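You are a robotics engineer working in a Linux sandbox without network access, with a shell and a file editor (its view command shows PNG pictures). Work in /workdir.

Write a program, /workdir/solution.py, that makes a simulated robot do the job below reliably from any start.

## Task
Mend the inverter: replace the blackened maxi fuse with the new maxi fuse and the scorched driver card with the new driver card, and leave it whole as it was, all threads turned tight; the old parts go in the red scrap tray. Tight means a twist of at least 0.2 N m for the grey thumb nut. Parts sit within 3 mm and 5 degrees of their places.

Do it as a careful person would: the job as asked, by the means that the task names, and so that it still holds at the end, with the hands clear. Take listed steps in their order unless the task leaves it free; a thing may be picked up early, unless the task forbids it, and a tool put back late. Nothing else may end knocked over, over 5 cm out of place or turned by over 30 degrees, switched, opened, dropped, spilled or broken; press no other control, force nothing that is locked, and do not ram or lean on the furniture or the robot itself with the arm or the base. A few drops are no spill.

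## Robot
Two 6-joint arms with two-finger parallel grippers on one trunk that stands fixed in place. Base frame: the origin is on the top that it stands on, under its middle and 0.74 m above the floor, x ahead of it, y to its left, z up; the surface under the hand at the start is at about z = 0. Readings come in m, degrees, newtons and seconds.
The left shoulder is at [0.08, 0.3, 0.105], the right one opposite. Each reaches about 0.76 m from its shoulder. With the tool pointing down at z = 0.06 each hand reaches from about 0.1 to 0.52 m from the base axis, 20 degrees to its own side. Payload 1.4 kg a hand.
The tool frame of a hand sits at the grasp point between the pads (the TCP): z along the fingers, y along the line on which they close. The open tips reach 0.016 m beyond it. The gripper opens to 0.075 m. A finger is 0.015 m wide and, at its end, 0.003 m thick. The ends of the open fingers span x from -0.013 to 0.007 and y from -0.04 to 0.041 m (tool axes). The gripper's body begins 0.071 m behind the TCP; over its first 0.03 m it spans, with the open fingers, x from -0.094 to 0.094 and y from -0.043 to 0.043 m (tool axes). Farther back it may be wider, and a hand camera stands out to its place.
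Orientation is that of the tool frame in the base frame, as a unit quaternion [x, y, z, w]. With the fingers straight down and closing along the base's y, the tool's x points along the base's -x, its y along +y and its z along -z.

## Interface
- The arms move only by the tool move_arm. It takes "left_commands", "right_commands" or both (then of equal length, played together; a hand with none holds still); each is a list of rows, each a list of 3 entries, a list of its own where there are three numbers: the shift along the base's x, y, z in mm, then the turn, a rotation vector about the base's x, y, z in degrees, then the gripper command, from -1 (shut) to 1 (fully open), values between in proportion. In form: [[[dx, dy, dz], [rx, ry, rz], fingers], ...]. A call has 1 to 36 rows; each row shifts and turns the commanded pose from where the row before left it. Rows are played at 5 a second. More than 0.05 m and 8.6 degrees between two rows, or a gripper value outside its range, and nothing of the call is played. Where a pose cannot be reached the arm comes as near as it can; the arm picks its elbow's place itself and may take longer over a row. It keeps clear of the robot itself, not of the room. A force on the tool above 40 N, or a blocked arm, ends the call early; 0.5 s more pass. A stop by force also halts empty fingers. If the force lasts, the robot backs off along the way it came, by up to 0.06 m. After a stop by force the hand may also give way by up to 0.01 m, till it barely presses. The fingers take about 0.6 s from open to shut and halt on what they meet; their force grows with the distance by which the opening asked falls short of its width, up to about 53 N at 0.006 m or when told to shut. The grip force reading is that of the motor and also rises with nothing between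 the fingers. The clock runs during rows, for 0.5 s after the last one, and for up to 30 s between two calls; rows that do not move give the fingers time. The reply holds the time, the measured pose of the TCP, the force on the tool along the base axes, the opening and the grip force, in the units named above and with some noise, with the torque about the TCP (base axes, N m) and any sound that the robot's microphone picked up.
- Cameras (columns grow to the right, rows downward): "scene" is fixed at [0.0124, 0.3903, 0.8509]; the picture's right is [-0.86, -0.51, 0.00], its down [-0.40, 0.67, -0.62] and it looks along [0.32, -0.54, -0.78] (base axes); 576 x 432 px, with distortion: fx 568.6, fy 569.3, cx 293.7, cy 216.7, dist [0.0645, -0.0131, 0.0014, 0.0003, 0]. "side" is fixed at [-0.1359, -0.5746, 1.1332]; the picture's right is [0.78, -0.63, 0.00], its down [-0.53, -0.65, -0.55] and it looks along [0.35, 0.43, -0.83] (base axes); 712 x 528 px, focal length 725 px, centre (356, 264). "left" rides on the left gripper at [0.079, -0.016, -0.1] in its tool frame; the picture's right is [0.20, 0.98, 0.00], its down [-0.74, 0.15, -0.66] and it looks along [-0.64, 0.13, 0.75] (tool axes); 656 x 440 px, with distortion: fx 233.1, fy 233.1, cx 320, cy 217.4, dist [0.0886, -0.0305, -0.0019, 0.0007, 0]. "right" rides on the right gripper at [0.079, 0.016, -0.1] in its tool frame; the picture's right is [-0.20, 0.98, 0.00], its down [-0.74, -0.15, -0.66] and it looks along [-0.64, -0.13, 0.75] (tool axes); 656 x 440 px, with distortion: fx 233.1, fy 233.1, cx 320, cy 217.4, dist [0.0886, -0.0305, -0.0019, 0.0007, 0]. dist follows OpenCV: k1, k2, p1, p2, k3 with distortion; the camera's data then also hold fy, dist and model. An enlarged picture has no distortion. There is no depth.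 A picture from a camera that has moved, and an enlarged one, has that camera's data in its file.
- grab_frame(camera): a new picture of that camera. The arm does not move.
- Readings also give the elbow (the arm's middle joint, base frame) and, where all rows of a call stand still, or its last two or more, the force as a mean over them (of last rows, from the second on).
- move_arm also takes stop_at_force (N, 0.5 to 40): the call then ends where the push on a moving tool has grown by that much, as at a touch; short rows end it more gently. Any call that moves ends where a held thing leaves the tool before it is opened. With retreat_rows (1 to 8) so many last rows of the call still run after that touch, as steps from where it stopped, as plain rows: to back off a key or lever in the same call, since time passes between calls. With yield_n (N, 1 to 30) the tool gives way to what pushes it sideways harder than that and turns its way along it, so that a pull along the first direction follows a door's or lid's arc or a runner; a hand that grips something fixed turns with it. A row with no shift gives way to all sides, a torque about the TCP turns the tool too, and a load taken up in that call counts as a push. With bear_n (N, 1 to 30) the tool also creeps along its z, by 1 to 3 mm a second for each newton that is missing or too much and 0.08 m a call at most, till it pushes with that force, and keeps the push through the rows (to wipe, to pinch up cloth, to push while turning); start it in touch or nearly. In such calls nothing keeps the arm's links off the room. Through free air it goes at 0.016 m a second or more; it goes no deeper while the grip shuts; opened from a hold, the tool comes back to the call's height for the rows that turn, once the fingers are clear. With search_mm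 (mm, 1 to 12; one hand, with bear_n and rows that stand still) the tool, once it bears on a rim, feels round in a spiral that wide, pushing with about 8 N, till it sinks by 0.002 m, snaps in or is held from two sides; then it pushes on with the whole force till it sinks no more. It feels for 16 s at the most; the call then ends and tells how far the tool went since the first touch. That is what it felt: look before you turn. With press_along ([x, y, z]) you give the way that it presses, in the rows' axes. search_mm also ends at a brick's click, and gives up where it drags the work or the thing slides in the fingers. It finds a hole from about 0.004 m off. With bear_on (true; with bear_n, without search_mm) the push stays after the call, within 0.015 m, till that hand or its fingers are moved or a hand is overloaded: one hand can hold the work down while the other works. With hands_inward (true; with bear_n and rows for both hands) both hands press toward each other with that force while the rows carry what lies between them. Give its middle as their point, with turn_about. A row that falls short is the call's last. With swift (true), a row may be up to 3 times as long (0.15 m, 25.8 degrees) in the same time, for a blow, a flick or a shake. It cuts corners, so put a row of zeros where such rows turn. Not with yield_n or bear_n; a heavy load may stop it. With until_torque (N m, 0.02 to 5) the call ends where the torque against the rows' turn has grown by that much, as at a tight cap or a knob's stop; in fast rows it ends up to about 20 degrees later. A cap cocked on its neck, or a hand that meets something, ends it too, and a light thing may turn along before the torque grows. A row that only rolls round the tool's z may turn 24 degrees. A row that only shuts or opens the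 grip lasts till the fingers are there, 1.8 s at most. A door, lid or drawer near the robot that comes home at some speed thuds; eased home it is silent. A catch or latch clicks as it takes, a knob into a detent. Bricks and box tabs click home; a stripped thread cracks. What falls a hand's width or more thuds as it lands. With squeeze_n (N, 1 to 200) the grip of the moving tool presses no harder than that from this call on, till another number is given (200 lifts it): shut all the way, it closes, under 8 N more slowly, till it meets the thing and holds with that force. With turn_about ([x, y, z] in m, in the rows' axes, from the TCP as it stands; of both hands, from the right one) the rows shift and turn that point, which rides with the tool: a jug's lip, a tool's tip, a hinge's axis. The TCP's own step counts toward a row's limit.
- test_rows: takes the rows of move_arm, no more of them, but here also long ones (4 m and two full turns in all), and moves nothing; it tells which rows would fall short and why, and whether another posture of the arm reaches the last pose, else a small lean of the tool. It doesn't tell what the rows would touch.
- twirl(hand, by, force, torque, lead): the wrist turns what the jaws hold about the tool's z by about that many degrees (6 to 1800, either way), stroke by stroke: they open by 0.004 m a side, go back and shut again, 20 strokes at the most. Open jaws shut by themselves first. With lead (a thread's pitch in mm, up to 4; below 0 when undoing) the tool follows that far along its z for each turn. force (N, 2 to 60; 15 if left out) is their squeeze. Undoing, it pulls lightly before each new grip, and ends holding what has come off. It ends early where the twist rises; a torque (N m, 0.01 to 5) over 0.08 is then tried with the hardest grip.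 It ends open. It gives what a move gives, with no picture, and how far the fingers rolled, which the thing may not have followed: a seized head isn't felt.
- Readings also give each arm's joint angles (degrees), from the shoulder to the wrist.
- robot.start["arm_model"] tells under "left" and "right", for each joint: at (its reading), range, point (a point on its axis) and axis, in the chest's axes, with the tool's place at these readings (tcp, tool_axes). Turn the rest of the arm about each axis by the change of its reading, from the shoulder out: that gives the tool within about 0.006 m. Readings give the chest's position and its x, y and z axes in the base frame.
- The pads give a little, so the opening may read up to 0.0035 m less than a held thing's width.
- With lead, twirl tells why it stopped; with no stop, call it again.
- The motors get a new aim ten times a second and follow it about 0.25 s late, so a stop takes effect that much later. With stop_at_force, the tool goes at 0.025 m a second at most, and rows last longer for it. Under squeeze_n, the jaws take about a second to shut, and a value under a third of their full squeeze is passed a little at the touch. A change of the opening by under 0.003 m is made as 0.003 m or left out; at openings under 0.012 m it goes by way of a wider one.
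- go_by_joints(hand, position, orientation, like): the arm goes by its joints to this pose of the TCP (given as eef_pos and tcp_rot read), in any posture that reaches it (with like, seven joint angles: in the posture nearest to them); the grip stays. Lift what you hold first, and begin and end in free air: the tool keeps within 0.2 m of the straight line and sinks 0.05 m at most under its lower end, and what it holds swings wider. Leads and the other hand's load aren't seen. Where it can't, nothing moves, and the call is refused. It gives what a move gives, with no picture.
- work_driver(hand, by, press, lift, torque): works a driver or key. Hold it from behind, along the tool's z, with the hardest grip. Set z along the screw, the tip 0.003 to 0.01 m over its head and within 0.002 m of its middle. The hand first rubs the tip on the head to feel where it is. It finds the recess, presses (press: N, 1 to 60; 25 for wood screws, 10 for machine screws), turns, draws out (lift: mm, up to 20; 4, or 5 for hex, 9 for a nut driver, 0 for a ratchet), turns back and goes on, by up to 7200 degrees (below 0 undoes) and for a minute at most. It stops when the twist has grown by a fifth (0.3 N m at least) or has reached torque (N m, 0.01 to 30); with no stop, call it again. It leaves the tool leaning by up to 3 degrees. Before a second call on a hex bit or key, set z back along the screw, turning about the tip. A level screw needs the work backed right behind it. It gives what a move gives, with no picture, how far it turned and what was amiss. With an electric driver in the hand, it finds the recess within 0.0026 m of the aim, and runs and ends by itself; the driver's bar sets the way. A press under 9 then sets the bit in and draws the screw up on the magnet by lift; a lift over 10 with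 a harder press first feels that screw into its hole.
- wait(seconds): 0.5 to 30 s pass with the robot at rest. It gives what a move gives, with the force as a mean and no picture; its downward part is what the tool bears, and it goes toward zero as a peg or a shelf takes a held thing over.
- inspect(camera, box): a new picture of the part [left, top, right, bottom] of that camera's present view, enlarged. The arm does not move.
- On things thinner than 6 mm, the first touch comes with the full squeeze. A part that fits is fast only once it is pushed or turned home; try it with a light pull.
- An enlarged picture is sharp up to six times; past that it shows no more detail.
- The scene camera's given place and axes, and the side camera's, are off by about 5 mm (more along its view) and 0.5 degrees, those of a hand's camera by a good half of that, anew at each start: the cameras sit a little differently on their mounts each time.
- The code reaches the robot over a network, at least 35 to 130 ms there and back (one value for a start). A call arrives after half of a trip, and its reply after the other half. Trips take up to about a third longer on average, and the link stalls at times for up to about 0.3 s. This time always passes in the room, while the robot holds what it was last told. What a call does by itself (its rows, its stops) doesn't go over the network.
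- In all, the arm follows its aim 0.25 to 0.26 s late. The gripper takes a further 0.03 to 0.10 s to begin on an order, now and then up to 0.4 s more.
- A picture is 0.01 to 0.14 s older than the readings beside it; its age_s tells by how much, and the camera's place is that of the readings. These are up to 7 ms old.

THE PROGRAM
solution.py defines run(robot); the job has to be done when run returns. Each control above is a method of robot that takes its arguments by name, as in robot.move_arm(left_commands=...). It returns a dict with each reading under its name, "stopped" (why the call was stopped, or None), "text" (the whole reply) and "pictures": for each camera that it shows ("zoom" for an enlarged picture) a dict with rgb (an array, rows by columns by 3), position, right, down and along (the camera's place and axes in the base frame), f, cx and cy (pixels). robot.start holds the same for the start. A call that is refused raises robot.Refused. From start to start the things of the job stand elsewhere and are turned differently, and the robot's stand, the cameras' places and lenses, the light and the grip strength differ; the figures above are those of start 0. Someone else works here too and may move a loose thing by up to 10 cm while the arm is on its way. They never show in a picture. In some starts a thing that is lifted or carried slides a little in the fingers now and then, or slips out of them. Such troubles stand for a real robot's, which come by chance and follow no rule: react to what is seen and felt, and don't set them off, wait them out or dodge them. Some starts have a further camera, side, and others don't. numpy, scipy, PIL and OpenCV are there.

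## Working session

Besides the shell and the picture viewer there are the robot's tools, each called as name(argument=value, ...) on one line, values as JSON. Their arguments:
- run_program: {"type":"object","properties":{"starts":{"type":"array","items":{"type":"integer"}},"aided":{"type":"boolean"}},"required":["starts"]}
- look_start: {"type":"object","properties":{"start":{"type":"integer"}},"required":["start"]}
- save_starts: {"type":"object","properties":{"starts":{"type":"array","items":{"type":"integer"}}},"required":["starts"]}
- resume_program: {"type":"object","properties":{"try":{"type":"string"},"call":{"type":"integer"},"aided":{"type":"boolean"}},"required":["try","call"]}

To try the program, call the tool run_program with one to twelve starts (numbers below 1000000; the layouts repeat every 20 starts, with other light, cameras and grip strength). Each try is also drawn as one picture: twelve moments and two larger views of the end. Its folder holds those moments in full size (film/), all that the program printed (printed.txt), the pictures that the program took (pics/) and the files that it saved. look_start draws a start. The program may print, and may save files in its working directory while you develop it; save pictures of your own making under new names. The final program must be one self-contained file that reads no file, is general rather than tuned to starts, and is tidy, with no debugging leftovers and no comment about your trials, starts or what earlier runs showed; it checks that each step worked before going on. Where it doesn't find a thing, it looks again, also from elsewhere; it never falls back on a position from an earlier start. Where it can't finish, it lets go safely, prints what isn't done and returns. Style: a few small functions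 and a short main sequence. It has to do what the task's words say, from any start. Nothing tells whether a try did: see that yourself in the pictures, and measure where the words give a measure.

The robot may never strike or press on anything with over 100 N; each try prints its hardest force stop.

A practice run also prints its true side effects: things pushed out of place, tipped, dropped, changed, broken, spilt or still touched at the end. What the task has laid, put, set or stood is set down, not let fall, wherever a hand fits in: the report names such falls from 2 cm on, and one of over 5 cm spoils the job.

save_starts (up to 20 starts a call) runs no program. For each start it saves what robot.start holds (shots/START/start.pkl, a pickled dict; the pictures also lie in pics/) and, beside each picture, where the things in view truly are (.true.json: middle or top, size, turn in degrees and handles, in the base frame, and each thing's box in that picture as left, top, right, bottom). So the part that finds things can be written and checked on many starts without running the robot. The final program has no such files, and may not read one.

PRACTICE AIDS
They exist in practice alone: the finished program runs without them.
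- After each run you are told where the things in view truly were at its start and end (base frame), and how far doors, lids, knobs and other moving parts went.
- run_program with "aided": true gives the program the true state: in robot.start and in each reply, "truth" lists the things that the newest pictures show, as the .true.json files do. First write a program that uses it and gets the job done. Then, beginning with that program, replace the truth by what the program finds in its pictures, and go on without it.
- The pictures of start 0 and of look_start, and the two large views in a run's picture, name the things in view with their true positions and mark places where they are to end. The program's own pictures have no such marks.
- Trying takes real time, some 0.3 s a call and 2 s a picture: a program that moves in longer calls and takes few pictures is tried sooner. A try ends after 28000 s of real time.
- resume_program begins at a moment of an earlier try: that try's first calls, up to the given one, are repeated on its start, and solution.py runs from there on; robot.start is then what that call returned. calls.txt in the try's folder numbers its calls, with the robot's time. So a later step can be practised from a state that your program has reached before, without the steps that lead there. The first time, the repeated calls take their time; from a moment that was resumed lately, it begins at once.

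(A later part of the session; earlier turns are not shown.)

```bash
cd /workdir && wc -l dev/*.py solution.py && cat dev/core.py
```

```text
    43 dev/base0.py
   729 dev/core.py
   644 dev/core_old.py
   114 dev/dbg.py
    25 dev/dl.py
    25 dev/e1.py
    29 dev/e10.py
    19 dev/e11.py
    19 dev/e12.py
    19 dev/e13.py
    40 dev/e14.py
    23 dev/e2.py
    15 dev/e3.py
    22 dev/e4.py
    18 dev/e5.py
    15 dev/e6.py
    26 dev/e7.py
    12 dev/e8.py
    17 dev/e9.py
    54 dev/fake.py
   781 dev/job.py
    77 dev/job0.py
    57 dev/job1.py
    24 dev/jumps.py
    61 dev/kin.py
    18 dev/kin0.py
    14 dev/lint.py
    10 dev/marks.py
    99 dev/new.py
    36 dev/off.py
   103 dev/parts.py
     1 dev/r.py
    11 dev/r2.py
    16 dev/replay.py
    10 dev/seen.py
    18 dev/sim.py
   176 dev/things.py
     8 dev/tt.py
    78 dev/vis0.py
  1801 solution.py
  5307 total
import contextlib
import functools
import itertools

import cv2
import numpy as np
from scipy.optimize import least_squares
from scipy.spatial import ConvexHull
from scipy.spatial.transform import Rotation

# ---------------------------------------------------------------- geometry (mm, degrees)

X, Y, Z = np.eye(3)


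def turn(vector):
    return cv2.Rodrigues(np.radians(np.array(vector, float)))[0]


def angles(rotation):
    return np.degrees(Rotation.from_matrix(rotation).as_rotvec())


def pose(place=(0, 0, 0), rotation=np.eye(3)):
    result = np.eye(4)
    result[:3, :3], result[:3, 3] = rotation, place
    return result


def twist(six):
    return pose(six[:3], turn(six[3:]))


def untwist(frame):
    return np.r_[frame[:3, 3], angles(frame[:3, :3])]


def inv(frame):
    return pose(-frame[:3, :3].T @ frame[:3, 3], frame[:3, :3].T)


def apply(frame, points):
    return np.asarray(points, float) @ frame[:3, :3].T + frame[:3, 3]


def shifted(frame, by):
    return pose(frame[:3, 3] + by, frame[:3, :3])


def tool(place, yaw=0, pitch=0):
    """Fingers down with the camera behind them, leaned forward by pitch, then headed along yaw."""
    return pose(place, turn(Z * yaw) @ turn(Y * (180 - pitch)))


def heading(vector):
    return np.degrees(np.arctan2(vector[1], vector[0]))


def wrap(angle, period=360):
    return (angle + period / 2) % period - period / 2


norm = np.linalg.norm

# ---------------------------------------------------------------- the arm's kinematics

LOW = np.array([-148, -88, 2, -88, 2, -118.])
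HIGH = np.array([173, 118, 175, 88, 178, 118.])
UPPER_ARM, FOREARM, WRIST, TOOL = 264., np.array([245., 0, 60]), 74., np.array([44, 0, 166.4])
DEAD_BAND = np.outer([-1, 1], [.38, .8, .65, .52, .6, .6])
PLAY = np.array([.17, .04, .03, .06, .1, .14])
STIFFNESS = np.radians([80, 80, 80, 10, 10, 10])
SAFE = 138
APEX = np.array([7., 0, 13])


def forward(side, q):
    """Tool pose in the frame of the arm's foot; side is 1 for the right arm and -1 for the left."""
    rotation = turn(Z * side * q[0])
    place = rotation @ (20 * X)
    for pitch, link in ((q[1], UPPER_ARM * Z), (q[2] - 90, FOREARM), (q[3], WRIST * X)):
        rotation = rotation @ turn(Y * pitch)
        place = place + rotation @ link
    rotation = rotation @ turn(Z * side * (90 - q[4])) @ turn(X * side * q[5]) @ turn(Y * 90)
    return pose(place + rotation @ TOOL, rotation)


def inverse(side, frame):
    """Joint angles for a tool pose; beyond the arm's length the elbow is put outside its range."""
    wrist = apply(frame, -TOOL)
    yaw = heading(wrist)
    local = turn(-Z * yaw) @ frame[:3, :3]
    pitch = np.degrees(np.arctan2(-local[2, 2], local[0, 2]))
    bend = np.degrees(np.arcsin(np.clip(local[1, 2], -1, 1)))
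    joint = np.array([norm(wrist[:2]) - 20, 0, wrist[2]]) - turn(Y * pitch) @ (WRIST * X)
    cosine = (UPPER_ARM ** 2 + joint @ joint - FOREARM @ FOREARM) / (2 * UPPER_ARM * norm(joint))
    shoulder = np.degrees(np.arctan2(joint[0], joint[2]) - np.arccos(np.clip(cosine, -1, 1)))
    fore = joint - turn(Y * shoulder) @ (UPPER_ARM * Z)
    slope = np.degrees(np.arctan2(FOREARM[2], FOREARM[0]) - np.arctan2(fore[2], fore[0]))
    rest = (turn(Y * pitch) @ turn(Z * bend)).T @ local
    elbow = slope - shoulder + 90 - 1000 * max(0, abs(cosine) - 1)
    return np.array([side * yaw, shoulder, elbow, wrap(pitch - slope), 90 - side * bend, side * heading(rest[1:, 1])])


def margin(q):
    return min((q - LOW).min(), (HIGH - q).min())

# ---------------------------------------------------------------- pictures


class Picture:
    def __init__(self, data, gains=1):
        self.rgb = np.float32(data['rgb'] * gains)
        self.size = np.array(self.rgb.shape[1::-1])
        self.focal = np.array([data['f'], data.get('fy', data['f'])])
        self.centre = np.array([data['cx'], data['cy']])
        self.dist = np.array(data.get('dist', np.zeros(5)), float)
        axes = Rotation.from_matrix(np.array([data['right'], data['down'], data['along']]).T)
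        self.frame = pose(1000 * np.array(data['position']), axes.as_matrix())

    def pixels(self, local):
        depth = np.maximum(local[..., 2], 1e-3)
        x, y = np.clip(local[..., 0] / depth, -3, 3), np.clip(local[..., 1] / depth, -3, 3)
        k1, k2, p1, p2 = self.dist[:4]
        r = np.minimum(x * x + y * y, 3)
        k = 1 + k1 * r + k2 * r * r
        return np.stack([x * k + 2 * p1 * x * y + p2 * (r + 2 * x * x),
                         y * k + 2 * p2 * x * y + p1 * (r + 2 * y * y)], -1) * self.focal + self.centre

    def project(self, points):
        return self.pixels(apply(inv(self.frame), points))

    def inside(self, pixels, border=3):
        return ((pixels > border) & (pixels < self.size - 1 - border)).all(-1)

    def rays(self, pixels):
        flat = (np.reshape(pixels, (-1, 1, 2)).astype(float) - self.centre) / self.focal
        flat = cv2.undistortPoints(flat, np.eye(3), self.dist)[:, 0]
        return np.c_[flat, np.ones(len(flat))]

    def on_level(self, pixels, height):
        rays = self.rays(pixels) @ self.frame[:3, :3].T
        return self.frame[:3, 3] + rays * ((height - self.frame[2, 3]) / rays[:, 2])[:, None]


def sample(image, pixels):
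    if not pixels.size:
        return np.zeros(pixels.shape[:2] + image.shape[2:])
    return cv2.remap(image, np.float32(pixels), None, cv2.INTER_LINEAR)


def blur(image, sigma):
    return cv2.GaussianBlur(image, (0, 0), sigma)


def white_balance(colours, usual):
    """Gains that give the middling one of some colours its usual tint."""
    colours = np.reshape(colours, (-1, 3)) + 1.
    return usual / np.median(colours / colours[:, 1:2], 0)

# ---------------------------------------------------------------- fitting wire models to pictures


def line(start, end, step=2., trim=0.):
    """Points along a line, each with the line's direction."""
    start, end = np.array(start, float), np.array(end, float)
    length = norm(end - start)
    count = max(1, int((length - 2 * trim) / step))
    along = trim + (np.arange(count) + .5) * (length - 2 * trim) / count
    return np.c_[start + along[:, None] * (end - start) / length, np.tile((end - start) / length, (count, 1))]


def rectangle(x0, x1, y0, y1, z, step=2., trim=0.):
    corners = [(x0, y0, z), (x1, y0, z), (x1, y1, z), (x0, y1, z)]
    return np.vstack([line(corners[k - 1], corners[k], step, trim) for k in range(4)])


def circle(centre, radius, count=24):
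    angle = np.arange(count) * 2 * np.pi / count
    return np.c_[centre + radius * np.c_[np.cos(angle), np.sin(angle), 0 * angle],
                 -np.sin(angle), np.cos(angle), 0 * angle]


def outline(picture, view, wires):
    """Where the wires fall in the picture, their normals there, and which are in view."""
    local = apply(view, wires[:, :3])
    pixels = picture.pixels(local)
    along = picture.pixels(local + .3 * wires[:, 3:6] @ view[:3, :3].T) - pixels
    along /= norm(along, axis=1, keepdims=True) + 1e-9
    seen = picture.inside(pixels) & (local[:, 2] > 20) & (norm(local[:, :2], axis=1) < 1.7 * local[:, 2])
    return pixels, along[:, ::-1] * [-1, 1], seen


def peaks(profile, offsets, least):
    """Offset of each row's best peak, nearer ones preferred, and whether it is strong enough."""
    rows = np.arange(len(profile))
    best = np.argmax(profile * (1 - .4 * abs(offsets) / offsets[-1]), 1)
    inner = np.clip(best, 2, len(offsets) - 3)
    before, peak, after = profile[rows, inner - 2], profile[rows, inner], profile[rows, inner + 2]
    fine = np.clip((before - after) / np.minimum(before - 2 * peak + after, -1e-6), -2, 2)
    return offsets[inner] + fine * (offsets[1] - offsets[0]), (best == inner) & (peak > least) & (before * after > 0)


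def fit(picture, start, spread, match, reaches, noise=.5, change=np.zeros(6)):
    """Refine a model's pose in the camera frame. spread is the covariance of a twist in the model's axes.

    match(view, reach) gives model points, the pixels that they were found at, and the normals there.
    Returns the twist, its covariance and the number of points that agree.
    """
    prior = np.linalg.inv(spread)
    for reach in reaches:
        points, found, normals = match(start @ twist(change), reach)
        scale = max(reach / 5, noise)
        for _ in range(4):
            view = start @ twist(change)
            local = apply(view, points)
            pixels = picture.pixels(local)
            miss = ((pixels - found) * normals).sum(1)
            pull = ((picture.pixels(local + .01 * view[:3, :3].T[:, None]) - pixels) * normals).sum(2).T / .01
            slopes = np.c_[pull @ turn(change[3:]).T, np.radians(np.cross(points, pull))]
            weights = 1 / (scale * (1 + (miss / scale) ** 2)) ** 2
            information = slopes.T @ (slopes * weights[:, None]) + prior
            change = change - np.linalg.solve(information, slopes.T @ (weights * miss) + prior @ change)
    return change, np.linalg.inv(information), int((abs(miss) < 1.5 * scale).sum())


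BOARD_LINES = np.vstack(
    [rectangle(*sides, 8, 4, 6) for sides in ((-110, 210, -380, 380), (-80, 56, 142, 348), (86, 190, 167, 323),
                                             (-20, 84, -287, -143), (-79, -45, -273, -137))]
    + [circle((118, y, 8), 15) for y in (-84, -28, 28, 84)])


def painted_lines(picture):
    """How much each pixel looks like a light line on the blue board."""
    smooth = blur(picture.rgb, .6)
    width = 2 * int(picture.focal[0] / 75) + 1
    ground = cv2.morphologyEx(smooth, cv2.MORPH_OPEN, np.ones((width, width), np.uint8))
    red, green, blue = ground.transpose(2, 0, 1) + 1
    board = (red < .93 * green) & (red > .5 * green) & (blue > .98 * green) & (blue < 1.35 * green) & (green > 45)
    return (smooth[..., 0] - red + 1) / (green + 20) * cv2.dilate(board.astype(np.uint8), None)


def match_board(picture, lines, origin):
    wires = BOARD_LINES.copy()
    wires[:, :3], wires[:, 3:] = apply(origin, wires[:, :3]), wires[:, 3:] @ origin[:3, :3].T
    border = (abs(BOARD_LINES[:, 0] - 50) == 160) | (abs(BOARD_LINES[:, 1]) == 380)

    def match(view, reach):
        pixels, normals, seen = outline(picture, view, wires)
        aside = picture.pixels(apply(view, wires[:, :3] + np.cross(wires[:, 3:], origin[:3, 2]))) - pixels
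        if reach < 4:
            seen &= abs((aside * normals).sum(1)) > np.where(border, .75, .35)
        offsets = np.arange(-reach, reach + .1, .5)
        offset, strong = peaks(sample(lines, pixels[:, None] + normals[:, None] * offsets[:, None]), offsets, .07)
        return wires[seen & strong, :3], (pixels + normals * offset[:, None])[seen & strong], normals[seen & strong]
    return match


def likely_turns(picture, lines, span):
    """Turns of the camera that lay the board's lines best on those in the picture."""
    nearness = np.exp(-cv2.distanceTransform((lines < .12).astype(np.uint8), cv2.DIST_L2, 3) ** 2 / 18)
    view = inv(picture.frame)
    local = apply(view, BOARD_LINES[outline(picture, view, BOARD_LINES)[2], :3][::3])
    steps = np.arange(-span, span + .1)
    turns = Rotation.from_rotvec(np.stack(np.meshgrid(steps, steps, steps[::2]), -1).reshape(-1, 3), degrees=True)
    score = sample(nearness, picture.pixels(local @ turns.as_matrix())).sum(1)
    return [pose(rotation=turns[k].as_matrix()) for k in np.argsort(-score)[:6]]


def plan_view(picture, image, xs, ys, height):
    """An image of a picture's size, laid flat on a level; its rows run along x and its columns along y."""
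    return sample(image, picture.project(np.stack(np.broadcast_arrays(xs[:, None], ys, height), -1)))


def find_board(picture):
    """The board's level pose as a fixed camera has it, and the number of points that agree."""
    lines, xs, ys = painted_lines(picture), np.arange(-100, 900, 4), np.arange(-800, 900, 4)
    seen = blur(np.minimum(plan_view(picture, lines, xs, ys, 8), .2), 1)
    seen, found = seen - blur(seen, 4), []
    for yaw in range(-45, 46):
        cells = np.round(BOARD_LINES[:, :3] @ turn(Z * yaw).T / 4).astype(int)[:, :2]
        low = cells.min(0)
        pattern = np.zeros(cells.max(0) - low + 1, np.float32)
        pattern[tuple((cells - low).T)] = 1
        _, score, _, (column, row) = cv2.minMaxLoc(cv2.matchTemplate(seen, pattern, cv2.TM_CCORR))
        found.append((score, yaw, xs[row] - 4 * low[0], ys[column] - 4 * low[1]))
    _, yaw, x, y = max(found)
    board = pose((x, y, 0), turn(Z * yaw))
    change, _, count = fit(picture, inv(picture.frame) @ board, np.diag(np.square([10, 10, 6, .6, .6, 2])),
                           match_board(picture, lines, np.eye(4)), (6, 4, 3, 2))
    board = board @ twist(change)
    return pose(board[:3, 3] * (X + Y), turn(Z * heading(board[:3, 0]))), count


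def tinted(picture, hues, least):
    """Mask of the pixels whose hue lies in a range and whose saturation is above least."""
    hue, saturation, value = cv2.cvtColor(blur(picture.rgb, .7), cv2.COLOR_RGB2HSV).transpose(2, 0, 1)
    return ((hue - hues[0]) % 360 < hues[1] - hues[0]) & (saturation > least) & (value > 30)


def patches(picture, mask, height):
    """The patches of a mask, each as the points of its rim on a level, the largest first."""
    rims = cv2.findContours(mask.astype(np.uint8), cv2.RETR_EXTERNAL, cv2.CHAIN_APPROX_NONE)[0]
    rims = [picture.on_level(rim, height)[:, :2].astype(np.float32) for rim in rims
            if len(rim) > 12 and (picture.rays(rim) @ picture.frame[2, :3]).max() < -.2]
    return sorted(rims, key=cv2.contourArea, reverse=True)

# ---------------------------------------------------------------- keeping clear


class Solid:
    """The convex hull of some points."""

    def __init__(self, points):
        self.points, self.hull = points, ConvexHull(points)
        planes = np.unique(self.hull.equations.round(4), axis=0)
        self.normals, self.offsets = planes[:, :3].T, planes[:, 3]

    def distance(self, points):
        return (points @ self.normals + self.offsets).max(-1)

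    def hides(self, points, eye):
        slopes = (eye - points) @ self.normals + 1e-9
        crossings = -(points @ self.normals + self.offsets + .05) / slopes
        return np.where(slopes < 0, crossings, 0).max(1) < np.where(slopes > 0, crossings, 1).min(1)
< truncated lines 368-487 >
...ach leading by the joint's play and dead band."""
        lead, slack, last, result = self.command - self.q, self.slack, self.q - self.slack, []
        for q in path:
            lead = np.clip(lead + 15 * (q - last), *self.band)
            slack = np.clip(slack + 3 * (q - last), -PLAY, PLAY)
            result.append(q + slack + lead)
            last = q
        return result

    def play(self, commands, rest=2, first=0, **options):
        """Send joint commands as rows of the tool's pose; returns why the arm stopped early, if it did."""
        still = [[0, 0, 0], [0, 0, 0], self.grip]
        rows, before, scale = [still] * first, forward(self.side, self.command), 3 if options.get('swift') else 1
        for self.command in np.clip(np.reshape(commands, (-1, 6)), LOW + .5, HIGH - .5):
            after = forward(self.side, self.command)
            shift, rotation = after[:3, 3] - before[:3, 3], angles(after[:3, :3] @ before[:3, :3].T)
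            parts = int(max(norm(shift) / 48, norm(rotation) / 8.4) / scale) + 1
            rows += [[(shift / parts).tolist(), (rotation / parts).tolist(), self.grip]] * parts
            before = after
        rows += [still] * rest
        for begin in range(0, len(rows), 36):
            self.read(self.robot.move_arm(**{self.name + '_commands': rows[begin:begin + 36]}, **options))
            stopped = self.reply['stopped'] or 'out of reach' in self.reply['text']
            slipped = self.load and self.width < self.span - 2.5
            if stopped or slipped:
                self.relax()
            if slipped:
                thing, self.load = self.load, None
                thing.lost = True
                raise Failed(f'the {thing.name} has slipped from the fingers')
            if stopped:
                return stopped

    def relax(self):
        """Make the arm's command the pose that it has."""
        self.command, reading = self.q, self.foot @ forward(self.side, self.q)
        try:
            self.read(self.robot.go_by_joints(hand=self.name, position=(reading[:3, 3] / 1000).tolist(),
                                              orientation=Rotation.from_matrix(reading[:3, :3]).as_quat().tolist()))
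        except self.robot.Refused:
            pass

    def levers(self, q):
        """How far the tool goes for a degree of each joint."""
        links = [self.true(q + unit)[:3, 3] - self.true(q - unit)[:3, 3] for unit in np.eye(6)]
        return np.array(links) / 2 / (1 - PLAY)[:, None]

    def strain(self, q, force):
        """How far the command has to lie beyond the joint angles q for the tool to push with a force."""
        return np.degrees(self.levers(q)) @ force / 1000 / STIFFNESS

    def follow(self, path, force=None, **options):
        """Follow a path of joint angles, bearing on something with a force if one is given."""
        strains = [0 if force is None else self.strain(q, force) for q in path]
        if self.play([command + strain for command, strain in zip(self.commands(path), strains)], **options):
            self.barred += self.aim
            raise Failed(f'the {self.name} arm was stopped on its way')

    def push(self, force, path=(), **options):
        """Follow a path, and then press with a force."""
        links = path[-1] if len(path) else self.q - self.slack
        strain = self.strain(links, force)
        *commands, last = self.commands([*path, links + np.clip(strain, -.1, .1)])
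        return self.play(commands + [last + strain], **options)

    def let_up(self):
        """Stop pressing."""
        self.play(self.q + self.band.mean(0), rest=1)

    def bearing(self, place):
        return heading(place - self.placed[:3, 3])

    def eased(self, frame):
        """A tool pose leaned outward as little as the wrist's range asks for."""
        across = turn(Z * self.bearing(frame[:3, 3])) @ Y
        for _ in range(12):
            q = self.joints(frame)
            excess = 8 if q[2] < LOW[2] else min(q[3] - HIGH[3] + 3.5, 16) / 2
            if excess < .1:
                break
            frame = pose(frame[:3, 3], turn(-across * excess) @ frame[:3, :3])
        return frame

    def room(self, frame):
        return margin(self.joints(frame))

    def shape(self, frame, width):
        """Points on the hand and on the wrist's motor, which stands out from it."""
        wrist = apply(frame, -TOOL)
        across = turn(Z * self.bearing(wrist)) @ Y
        out = np.cross(frame[:3, 2], across) / norm(np.cross(frame[:3, 2], across))
        motor = np.array([(x, y, z) for x in (-25, 10, 45) for y in (-35, 0, 35) for z in (60, 100)])
        return np.vstack([apply(frame, np.vstack(hand_shape(width))), wrist + motor @ [np.cross(out, across), across, out]])

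    def solids(self, frame, width):
        return [Solid(apply(frame, points)) for points in hand_shape(width)]

    def fingers(self, frame, width=None):
        return [apply(frame, finger(width or self.width, side, (16, 8, -8, -30, -45))) for side in (-1, 1)]

    def links(self, q):
        """The arm's column and upper arm, in the frame of its foot."""
        shoulder = pose(rotation=turn(Z * self.side * q[0])) @ pose(20 * X, turn(Y * q[1]))
        return Rod(np.array([-105 * Z, 10 * Z]), 45), Rod(apply(shoulder, [0 * Z, UPPER_ARM * Z]), 57)

    def clearance(self, frame, width, obstacles):
        """The gap between the hand at a pose and the obstacles or the robot itself, which keeps its distance unasked."""
        q, points, other = self.joints(frame), self.shape(frame, width), self.other
        read = apply(forward(self.side, q), np.vstack(hand_shape(75)))
        trunk = [Rod(apply(self.base, [-40 * Z, 25 * Z]), 60), Rod(apply(self.base, [0 * Z, 75 * Z]), 46),
                 Rod(apply(self.base, [(0, 0, 90), (-170, 0, 600)]), 28)]
        return min(*(link.distance(read).min() for link in self.links(q)),
                   *(link.distance(apply(inv(other.foot) @ self.foot, read)).min() for link in other.links(other.q)),
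                   *(obstacle.distance(points).min() for obstacle in trunk + obstacles))

    def best(self, options, obstacles, enough=8.):
        """Of options (cost, opening, poses, ...), the one in reach with the most clearance for its cost, and its merit."""
        def price(option):
            return option[0] + 8 * sum(norm(untwist(inv(frame) @ option[2][0])) < 15 for frame in self.barred)

        merit, chosen = -np.inf, None
        for option in sorted(options, key=price):
            cost, width, frames = price(option), *option[1:3]
            if enough - cost > merit and min(map(self.room, frames)) > 3:
                gap = min(self.clearance(frame, width, obstacles) for frame in frames)
                if gap > 0 and min(gap, enough) - cost > merit:
                    merit, chosen = min(gap, enough) - cost, option
        return chosen, merit

    def choose(self, options, obstacles, enough=8.):
        chosen, _ = self.best(options, obstacles, enough)
        if chosen is None:
            raise Failed(f'the {self.name} hand has no room')
        self.aim = [chosen[2][0]]
        return chosen[1:]

    def swing(self, frame, step=7.):
        """Travel through free air, joint by joint but without sinking on the way."""
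        frame, start, height = self.eased(frame), self.q - self.slack, self.place[2]
        goal = np.clip(self.joints(frame), LOW + 2, HIGH - 2)
        count = int(max(abs(goal - start)[:5].max(), abs(goal - start)[5] / 2, norm(frame[:3, 3] - self.place) / 5) / step) + 1
        path = []
        for part in np.arange(1, count + 1) / count:
            between = self.true(start + part * (goal - start))
            between[2, 3] = max(between[2, 3], height + part * (frame[2, 3] - height))
            path.append(self.joints(self.eased(between)))
        self.follow(path[:-1] + [goal], swift=True)

    def glide(self, frame, step=10., **options):
        """Move in a straight line, by about step mm a row."""
        start = self.true()
        shift, rotation = frame[:3, 3] - start[:3, 3], angles(frame[:3, :3] @ start[:3, :3].T)
        count = int(max(norm(shift), 2 * norm(rotation)) / step) + 1
        frames = [pose(start[:3, 3] + part * shift, turn(part * rotation) @ start[:3, :3])
                  for part in np.arange(1, count + 1) / count]
        self.follow([self.joints(self.eased(frame)) for frame in frames], **options)

    def rise(self, height, step=15.):
        if self.place[2] < height - 5:
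            self.glide(shifted(self.true(), Z * (height - self.place[2])), step, rest=0)

    def travel(self, frame, height=SAFE):
        """Go up, over and down to a pose."""
        self.rise(height)
        self.swing(shifted(frame, Z * max(0, height - frame[2, 3])))
        if frame[2, 3] < height:
            self.glide(frame, 15)

    def settle(self, frame, within=.6, square=.7):
        """Come to rest at a pose in free air, learning on the way how far each joint trails its command."""
        frame = self.eased(frame)
        for _ in range(7):
            before, links, miss = self.q, self.q - self.slack, frame[:3, 3] - self.place
            if norm(angles(frame[:3, :3] @ self.true()[:3, :3].T)) > square:
                change = self.joints(frame) - links
            elif norm(miss) > within:
                levers = self.levers(self.q)[:3]
                change = np.r_[np.linalg.solve(levers.T, miss), 0, 0, 0]
                change[:3] *= abs(change[:3]) * norm(levers, axis=1) > .25
            else:
                return True
            self.follow([links + change])
            lag = self.command - self.q + .1 * np.sign(change) * (abs(self.q - before) < .02)
            self.band = np.clip(np.where([change < -.02, change > .02], lag, self.band), DEAD_BAND - 1.2, DEAD_BAND + 1.2)
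        return False

    def opening(self, width):
        """Set the opening that the next rows ask for."""
        self.grip = float(np.clip(width / 37.5 - 1, -1, 1))

    def jaws(self, width):
        self.opening(width)
        self.play([], rest=1)

    # ---- seeing

    def picture(self, box=None):
        reply = self.robot.grab_frame(camera=self.name) if box is None else self.robot.inspect(camera=self.name, box=box)
        picture = Picture(next(iter(reply['pictures'].values())), self.gains)
        picture.frame = self.true() @ self.mount
        return picture

    def zoom(self, point, radius):
        """An enlarged picture of what lies within radius of a point."""
        self.lens.frame = self.true() @ self.mount
        half = np.clip(radius * self.lens.focal[0] / apply(inv(self.lens.frame), point)[2], 36, 215)
        half = half * self.lens.size / self.lens.size[1]
        middle = np.clip(self.lens.project(point), half, self.lens.size - half)
        return self.picture([int(value) for value in np.r_[middle - half, middle + half]])

    def balance(self):
        """Take the camera's colour cast from the board."""
        picture = self.picture()
        colours = plan_view(picture, picture.rgb, np.arange(-100, 200, 6), np.arange(-370, 371, 6), 8)
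        red, green, blue = colours.transpose(2, 0, 1)
        self.gains = self.gains * white_balance(colours[(.62 * blue < red) & (red < .97 * blue) & (green > 40)], (.8, 1, 1.1))

    def learn(self, change, covariance, slopes):
        """Take in a tool twist that a picture gave."""
        spread = slopes @ self.doubt @ slopes.T
        gain = self.doubt @ slopes.T @ np.linalg.inv(spread)
        wanted = self.true() @ twist(change)
        for _ in range(3):
            self.errors = self.errors + gain @ untwist(inv(self.true()) @ wanted)
        self.doubt = self.doubt - gain @ (spread - covariance) @ gain.T
        self.bring_load()

    def slopes(self):
        back = inv(self.true())
        return np.stack([untwist(back @ self.true(errors=self.errors + .01 * unit)) for unit in np.eye(24)], 1) / .01

    def locate(self):
        """Find the hand's true pose from the board's lines; whether enough of them are in view."""
        picture, slopes = self.picture(), self.slopes()
        lines, spread = painted_lines(picture), slopes @ self.doubt @ slopes.T
        starts = [np.eye(4)] + (likely_turns(picture, lines, 8) if spread[3:, 3:].trace() > 2 else [])
        fits = []
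        for start in starts:
            frame = picture.frame @ start @ inv(self.mount)
            change, covariance, count = fit(picture, inv(self.mount), spread, match_board(picture, lines, inv(frame)),
                                            (8, 5, 3, 2))
            fits.append((count, frame @ inv(twist(change)), covariance))
        self.count, frame, covariance = max(fits, key=lambda entry: entry[0])
        self.surprise = untwist(inv(self.true()) @ frame)
        if self.count > 80:
            self.learn(self.surprise, covariance, slopes)
        return self.count > 80

    def fingertips(self):
        """Rays from the camera to the two fingertips."""
        picture = self.picture([232, 140, 408, 258])
        bright, found = blur(picture.rgb, .8).max(2), []
        for side in (-1, 1):
            x, y = picture.pixels(apply(inv(self.mount), [5, side * (self.width / 2 + 1), 16])).astype(int)
            left, top = max(x - 45, 0), max(y - 45, 0)
            patch = bright[top:y + 45, left:x + 45]
            dark = patch < .6 * np.percentile(patch, 4) + .4 * min(np.percentile(patch[:15], 20), 2.5 * np.percentile(patch, 4))
            dark = cv2.morphologyEx(dark.astype(np.uint8), cv2.MORPH_OPEN, cv2.getStructuringElement(cv2.MORPH_ELLIPSE, (5, 5)))
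            _, labels, stats, _ = cv2.connectedComponentsWithStats(dark)
            rows, columns = np.nonzero(labels == 1 + stats[1:, 4].argmax())
            widths = np.bincount(rows)
            share = np.clip(150 - np.cumsum(widths) + widths, 0, widths) / np.maximum(widths, 1)
            found.append([np.average(columns, weights=share[rows]) + left, np.average(rows, weights=share[rows]) + top])
        return picture.rays(np.array(found))[:, :2]

    def calibrate(self):
        """Find where the camera sits on the hand, from its view of the fingertips over the bare board."""
        views = []
        for width in (75, 50, 25):
            self.jaws(width)
            views.append((self.width, self.fingertips()))

        def mount(five):
            return pose(self.mount[:3, 3] + five[:3], turn([five[3], 0, five[4]]) @ self.mount[:3, :3])

        def misses(five):
            tips = np.array([apply(inv(mount(five)), APEX + np.outer([-1, 1], Y) * (width / 2 + 1.57)) for width, _ in views])
            return np.r_[140 * (tips[..., :2] / tips[..., 2:] - [rays for _, rays in views]).ravel(), .03 * five[3:]]

        result = least_squares(misses, np.zeros(5))
        self.cal = np.r_[result.x, abs(result.fun).max()]
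        if abs(result.fun).max() > .4:
            return False
        self.mount = mount(result.x)
        return True
```

```bash
cd /workdir && cat dev/things.py
```

```text
# ---------------------------------------------------------------- the things


class Thing:
    """A loose thing. Its frame is at the middle of its top, and has the inverter's axes where it belongs.

    body lists the blocks that have its colour, trim the other blocks, and marks the wires of what is drawn on it.
    It comes to rest with one of its tilts about y, and with its middle at height over the ground.
    A knurled thing departs from its blocks by that many mm, and is told by the outline of its colour alone.
    """

    def __init__(self, name, colour, seat, height, tilts, step, body, trim=(), marks=(), knurl=0.):
        self.name, self.colour, self.seat, self.height, self.tilts = name, colour, pose(seat), height, tilts
        self.knurl, self.lost = knurl, False
        self.body, self.trim = [Solid(points) for points in body], [Solid(points) for points in trim]
        wires = [solid.wires(step) for solid in self.body + self.trim] + [np.c_[mark, 0 * mark] for mark in marks]
        self.wires = np.vstack(wires)
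        self.coloured = np.arange(len(self.wires)) < sum(map(len, wires[:len(body)]))
        self.size, self.middle = np.ptp(self.wires[:, :3], axis=0), Z * np.vstack(body)[:, 2].min() / 2
        self.frame = self.seat

    @property
    def place(self):
        return apply(self.frame, self.middle)

    @property
    def seated(self):
        return norm(self.place - apply(self.seat, self.middle)) < 4

    @property
    def over_seat(self):
        return norm((self.place - self.seat[:3, 3])[:2]) < 8

    def lowest(self, frame):
        return apply(frame, self.wires[:, :3])[:, 2].min()

    def distance(self, points):
        return np.min([solid.distance(apply(inv(self.frame), points)) for solid in self.body + self.trim], 0)

    def silhouette(self, picture, view, solids=None):
        shape = np.zeros(picture.rgb.shape[:2], np.float32)
        for solid in self.body if solids is None else solids:
            cv2.fillConvexPoly(shape, cv2.convexHull(np.int32(16 * picture.pixels(apply(view, solid.points)))), 1, shift=4)
        return shape

    def visible(self, eye, screens):
        """Which wires show as edges from a point."""
        points, one, other = self.wires[:, :3], self.wires[:, 6:9], self.wires[:, 9:]
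        facing = np.c_[((eye - points) * one).sum(1), ((eye - points) * other).sum(1)] >= 0
        shown = np.where((one * other).sum(1) < .75, facing.any(1), facing[:, 0] != facing[:, 1])
        for solid in (*self.body, *self.trim, *screens):
            shown[shown] = ~solid.hides(points[shown], eye)
        return shown

    def match(self, picture, frame, spread, starts, screens=()):
        """Fit the wires to a picture from several starting poses; returns the best pose and how well it agrees."""
        view, smooth = inv(picture.frame) @ frame, np.log(blur(picture.rgb, 1) + 30)
        colour = blur(self.colour(picture).astype(np.float32), 1)
        in_the_open = 1 - cv2.dilate(self.silhouette(picture, view, screens), np.ones((15, 15)))
        noise = max(1, self.knurl * picture.focal[0] / view[2, 3])

        def edges(view, reach):
            shown = self.visible(inv(view)[:3, 3], screens)
            pixels, normals, seen = outline(picture, view, self.wires[shown])
            offsets = np.arange(-reach, reach + .1, .5)
            across = pixels[:, None] + normals[:, None] * offsets[:, None]
            if reach > 10 or self.knurl:
                inner = sample(self.silhouette(picture, view), pixels[:, None] + normals[:, None] * [[-2], [2]])
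                side = (inner[:, 1] - inner[:, 0]).round() * self.coloured[shown]
                profile, seen = np.gradient(sample(colour, across), axis=1) * side[:, None], seen & (side != 0)
            else:
                profile = 2 * np.minimum(norm(np.gradient(sample(smooth, across), axis=1), axis=2), 1)
            (offset, strong), edges.total = peaks(profile, offsets, .06), seen.sum()
            return self.wires[shown][seen & strong, :3], (pixels + normals * offset[:, None])[seen & strong], normals[seen & strong]

        def attempt(start, reaches):
            change, _, count = fit(picture, view, np.diag(np.square(spread)), edges, np.maximum(reaches, round(3 * noise)), noise,
                                   untwist(inv(frame) @ start))
            shape = self.silhouette(picture, view @ twist(change))
            stray = (colour * in_the_open * (cv2.dilate(shape, np.ones((31, 31))) - cv2.dilate(shape, None))).sum() / (shape.sum() + 1)
            fill = ((colour * in_the_open * shape).sum() + 30) / ((in_the_open * shape).sum() + 30)
            agreement = count / max(edges.total, 20) * (fill if self.knurl else min(1, 4 * fill))
            return agreement - .003 * ((change / spread) ** 2).sum(), stray, frame @ twist(change)

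        score, stray, found = max((attempt(start, reaches) for start in starts for reaches in ((24, 12, 6, 4, 3), (8, 6, 4, 3))),
                                  key=lambda entry: entry[0] - 2 * entry[1])
        return found, score - min(2 * stray, .25)

    def track(self, picture, frame, spread, fingers=(), tries=10):
        """The pose at which the thing is seen near an expected one, and how well the picture agrees."""
        screens, starts = [Solid(apply(inv(frame), points)) for points in fingers], [frame]
        hidden = self.silhouette(picture, inv(picture.frame) @ frame, screens)
        colour = np.pad(((self.colour(picture) - np.float32(.3)) * (1 - hidden))[::2, ::2], 100)
        for change in np.random.default_rng(0).uniform(-1.5, 1.5, (tries, 6)) * spread:
            away = apply(frame, self.middle) - picture.frame[:3, 3]
            start = shifted(frame @ twist(change * [0, 0, 0, 1, 1, 1]), away * (frame[:3, :3] @ change[:3] @ away) / (away @ away))
            view = inv(picture.frame) @ start
            shape = blur(self.silhouette(picture, view), 3)[::2, ::2]
            shift = 2 * np.array(cv2.minMaxLoc(cv2.matchTemplate(colour, shape, cv2.TM_CCORR))[3]) - 200
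            starts.append(shifted(start, picture.frame[:3, :2] @ (shift * apply(view, self.middle)[2] / picture.focal)))
        return self.match(picture, frame, np.array(spread), starts, screens)

    def laid(self, place, yaw, tilt):
        return pose(place, turn(Z * yaw) @ turn(Y * tilt)) @ pose(-self.middle)

    def lying(self, picture, near, screens=()):
        """The pose at which the thing rests under the patch of its colour near a place, and how well that agrees."""
        _, labels, stats, centres = cv2.connectedComponentsWithStats(self.colour(picture).astype(np.uint8))
        if len(stats) < 2:
            return self.frame, 0
        area = self.silhouette(picture, inv(picture.frame) @ self.laid(near, 0, self.tilts[0])).sum() + 1
        best = 1 + (abs(np.log(stats[1:, 4] / area)) + norm(centres[1:] - picture.project(near), axis=1) / area ** .5 / 3).argmin()
        patch, middle, found = labels == best, resting(picture, centres[best], self.height), []
        for tilt, first in itertools.product(self.tilts, (0, 180) if self.tilts[0] else (-90,)):
            frame = min((self.laid(middle, yaw, tilt) for yaw in range(first, first + 180, 6)),
                        key=lambda frame: abs(self.silhouette(picture, inv(picture.frame) @ frame) - patch).sum())
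            found.append(self.track(picture, frame, [6, 8, 8, 8, 4, 4] if tilt else [15, 15, 6, 3, 3, 6], screens, 3))
        frame, score = max(found, key=lambda entry: entry[1])
        middle = apply(frame, self.middle)
        return shifted(frame, resting(picture, picture.project(middle), self.height) - middle), score


def ground(place):
    """Height of the board or the table under something that lies at a place."""
    return float(np.interp(max(abs(place[0] - 50) - 165, abs(place[1]) - 385), [0, 20], [8, 0]))


def resting(picture, pixel, height):
    """The point at a pixel that lies a height above the ground."""
    return picture.on_level(pixel, ground(picture.on_level(pixel, height + 4)[0]) + height)[0]


def hue(low, high, least):
    return lambda picture: tinted(picture, (low, high), least)


def grey(picture):
    red, green, blue = blur(picture.rgb, 1).transpose(2, 0, 1) + 1
    mask = (red > .82 * blue) & (red < 1.15 * blue) & (red > .85 * green)
    return cv2.morphologyEx(mask.astype(np.uint8), cv2.MORPH_OPEN, cv2.getStructuringElement(cv2.MORPH_ELLIPSE, (2 * int(picture.focal[0] / 110) + 1,) * 2))


def prism(radius, top, bottom):
    return np.vstack([circle((0, 0, z), radius, 20)[:, :3] for z in (top, bottom)])


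def maxi_fuse(name, colour):
    return Thing(name, colour, (-23.5, 30, 54), 4.4, [-90], 1, [block(4.48, 14.6, 0, -2), block(4.17, 14.24, -1, -21.45)],
                 [block(.4, 4.13, -21, -33.85) + y * Y for y in (-8.34, 8.34)],
                 [rectangle(-1.45, 1.45, y - 1.27, y + 1.27, .6, .6) for y in (-11.12, 11.12)])


def driver_card(name, colour):
    return Thing(name, colour, (-21.5, -24, 61), 4.2, [-80, 80], 1, [block(6, 25, 0, -9, 1.8, .9), block(.85, 25, -8, -32)],
                 [block(.8, half, -31, -39.8) + y * Y for y, half in ((-13, 5), (7, 11))])


def socket(seat, x, y, slots):
    return Thing('socket', lambda picture: ~tinted(picture, (95, 185), .3), seat, 8, [0], 1, [block(x, y, 0, 17 - seat[2])], [],
                 [rectangle(-half_x, half_x, middle - half_y, middle + half_y, 0, 1) for middle, half_x, half_y in slots])


STUDS = [(x, y) for y in (86, -86) for x in (-51, 51)]
PINS = [(0, -62), (0, 62)]
FUSE, OLD_FUSE = maxi_fuse('new fuse', hue(10, 40, .25)), maxi_fuse('old fuse', hue(-20, 35, .2))
CARD, OLD_CARD = driver_card('new card', hue(95, 165, .33)), driver_card('old card', hue(0, 70, .3))
COVER = Thing('cover', hue(205, 240, .58), (0, 0, 104), 37, [0], 3, [block(60, 95, -24, -74, 3)], [block(8, 43, 0, -10)],
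              [circle((*stud, -24), 3.5, 12) for stud in STUDS])
GUARD = Thing('guard', hue(25, 70, .12), (0, 0, 75), 14, [0], 2, [block(44, 70, -9, -12, 6), block(7, 21, 0, -10, 3)], [],
              [circle((*pin, -9), 2.8, 12) for pin in PINS])
NUTS = [Thing('nut', grey, (*stud, 97), 12, [0], 1, [prism(12.6, 0, -10)], [prism(6.5, -9, -17)], knurl=.6) for stud in STUDS]
TRAY = Thing('tray', hue(-15, 12, .5), (0, 0, -99), 12.5, [0], 3, [block(65, 45, 0, -25, 12)])
SOCKETS = {FUSE: socket((-23.5, 30, 32.7), 8.15, 18.5, [(y, .75, 4.4) for y in (-8.3, 8.3)]),
           CARD: socket((-21.5, -24, 29), 4.5, 24, [(-13, 1.1, 5.35), (7, 1.1, 11.3)])}
THINGS = [FUSE, CARD, OLD_FUSE, OLD_CARD, COVER, GUARD, TRAY, *NUTS]
```

```bash
cd /workdir && sed -n 366,490p dev/core.py
```

```text
@functools.lru_cache
def hand_shape(width):
    """Points on each finger, the body, the camera, its stalk and the motor, in the tool's frame."""
    def grid(*axes):
        return np.array(list(itertools.product(*axes)), float)

    return [*(finger(width, side, np.r_[16:-50:-8.125, -63]) for side in (-1, 1)),
            grid((-94, -69, -44, -18, 7), (-43, -22, 0, 22, 43), (-66, -88)), grid((66, 98), (-30, 0, 30), (-126, -94)),
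            grid(range(-10, 70, 12), (-5, 5), (-120, -112)), grid((-90, -44, -14), (-30, 0, 30), range(-112, -240, -28))]

# ---------------------------------------------------------------- a hand


class Failed(Exception):
    """A step that did not work."""


class Hand:
    """One arm, moved by true poses in the inverter's frame.

    The motors' readings are mapped to true poses by a Kalman filter that each picture of the board updates. Its
    state is the joints' offsets, a twist at the foot, a twist at the tool, and a local twist that fades with travel.
    """
    SPREAD = np.r_[[2.5] * 6, 10, 10, 5, 1, 1, 1.5, 3, 3, 4, .5, .5, .5, 1.2, 1.2, 1.2, .25, .25, .25]

    def __init__(self, robot, name):
        self.robot, self.name, self.side = robot, name, 1 if name == 'right' else -1
        self.foot = pose((60, -300 * self.side, 105))
        self.placed, self.other, self.load, self.held, self.span = self.foot, None, None, None, 0
        self.errors, self.doubt = np.zeros(24), np.diag(self.SPREAD ** 2)
        self.band, self.slack, self.grip, self.q = DEAD_BAND, np.zeros(6), 1., None
        self.aim, self.barred, self.gains = [], [], np.ones(3)
        self.read(robot.start)
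        self.command = self.q
        self.lens = Picture(robot.start['pictures'][name])
        self.mount = inv(self.foot @ forward(self.side, self.q)) @ self.lens.frame

    def read(self, reply):
        self.reply = reply
        reading = pose(1000 * np.array(reply[self.name + '_eef_pos']),
                       Rotation.from_quat(reply[self.name + '_tcp_rot']).as_matrix())
        before, self.q = self.q, inverse(self.side, inv(self.foot) @ reading)
        self.width = 1000 * reply[self.name + '_width']
        self.force = np.array(reply[self.name + '_wrist_force'])
        self.torque = np.array(reply[self.name + '_ft_torque'])
        self.squeeze = reply[self.name + '_finger_force']
        if before is not None:
            self.slack = np.clip(self.slack + self.q - before, -PLAY, PLAY)
            keep = np.r_[np.ones(18), np.full(6, np.exp(-norm(self.q - before) / 120))]
            self.errors = self.errors * keep
            self.band = DEAD_BAND + (self.band - DEAD_BAND) * keep[-1]
            self.doubt = self.doubt * np.outer(keep, keep) + np.diag((1 - keep ** 2) * self.SPREAD ** 2)
        self.bring_load()

    def bring_load(self):
        if self.load:
            self.load.frame = self.true() @ self.held

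    def true(self, q=None, errors=None):
        q, errors = self.q if q is None else q, self.errors if errors is None else errors
        arm = forward(self.side, q - np.clip(self.slack + q - self.q, -PLAY, PLAY) + errors[:6])
        return self.placed @ twist(errors[6:12]) @ arm @ twist(errors[12:18] + errors[18:])

    def joints(self, frame):
        """Motor angles for a true pose, before the gears' play."""
        arm = inv(self.placed @ twist(self.errors[6:12])) @ frame @ inv(twist(self.errors[12:18] + self.errors[18:]))
        return inverse(self.side, arm) - self.errors[:6]

    @property
    def base(self):
        return self.placed @ inv(self.foot)

    @property
    def place(self):
        return self.true()[:3, 3]

    # ---- moving

    def commands(self, path):
        """Commands that draw the joints along a path, each leading by the joint's play and dead band."""
        lead, slack, last, result = self.command - self.q, self.slack, self.q - self.slack, []
        for q in path:
            lead = np.clip(lead + 15 * (q - last), *self.band)
            slack = np.clip(slack + 3 * (q - last), -PLAY, PLAY)
            result.append(q + slack + lead)
            last = q
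        return result

    def play(self, commands, rest=2, first=0, **options):
        """Send joint commands as rows of the tool's pose; returns why the arm stopped early, if it did."""
        still = [[0, 0, 0], [0, 0, 0], self.grip]
        rows, before, scale = [still] * first, forward(self.side, self.command), 3 if options.get('swift') else 1
        for self.command in np.clip(np.reshape(commands, (-1, 6)), LOW + .5, HIGH - .5):
            after = forward(self.side, self.command)
            shift, rotation = after[:3, 3] - before[:3, 3], angles(after[:3, :3] @ before[:3, :3].T)
            parts = int(max(norm(shift) / 48, norm(rotation) / 8.4) / scale) + 1
            rows += [[(shift / parts).tolist(), (rotation / parts).tolist(), self.grip]] * parts
            before = after
        rows += [still] * rest
        for begin in range(0, len(rows), 36):
            self.read(self.robot.move_arm(**{self.name + '_commands': rows[begin:begin + 36]}, **options))
            stopped = self.reply['stopped'] or 'out of reach' in self.reply['text']
            slipped = self.load and self.width < self.span - 2.5
            if stopped or slipped:
                self.relax()
            if slipped:
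                thing, self.load = self.load, None
                thing.lost = True
                raise Failed(f'the {thing.name} has slipped from the fingers')
            if stopped:
                return stopped

    def relax(self):
        """Make the arm's command the pose that it has."""
        self.command, reading = self.q, self.foot @ forward(self.side, self.q)
        try:
            self.read(self.robot.go_by_joints(hand=self.name, position=(reading[:3, 3] / 1000).tolist(),
                                              orientation=Rotation.from_matrix(reading[:3, :3]).as_quat().tolist()))
        except self.robot.Refused:
            pass

    def levers(self, q):
        """How far the tool goes for a degree of each joint."""
        links = [self.true(q + unit)[:3, 3] - self.true(q - unit)[:3, 3] for unit in np.eye(6)]
        return np.array(links) / 2 / (1 - PLAY)[:, None]
```

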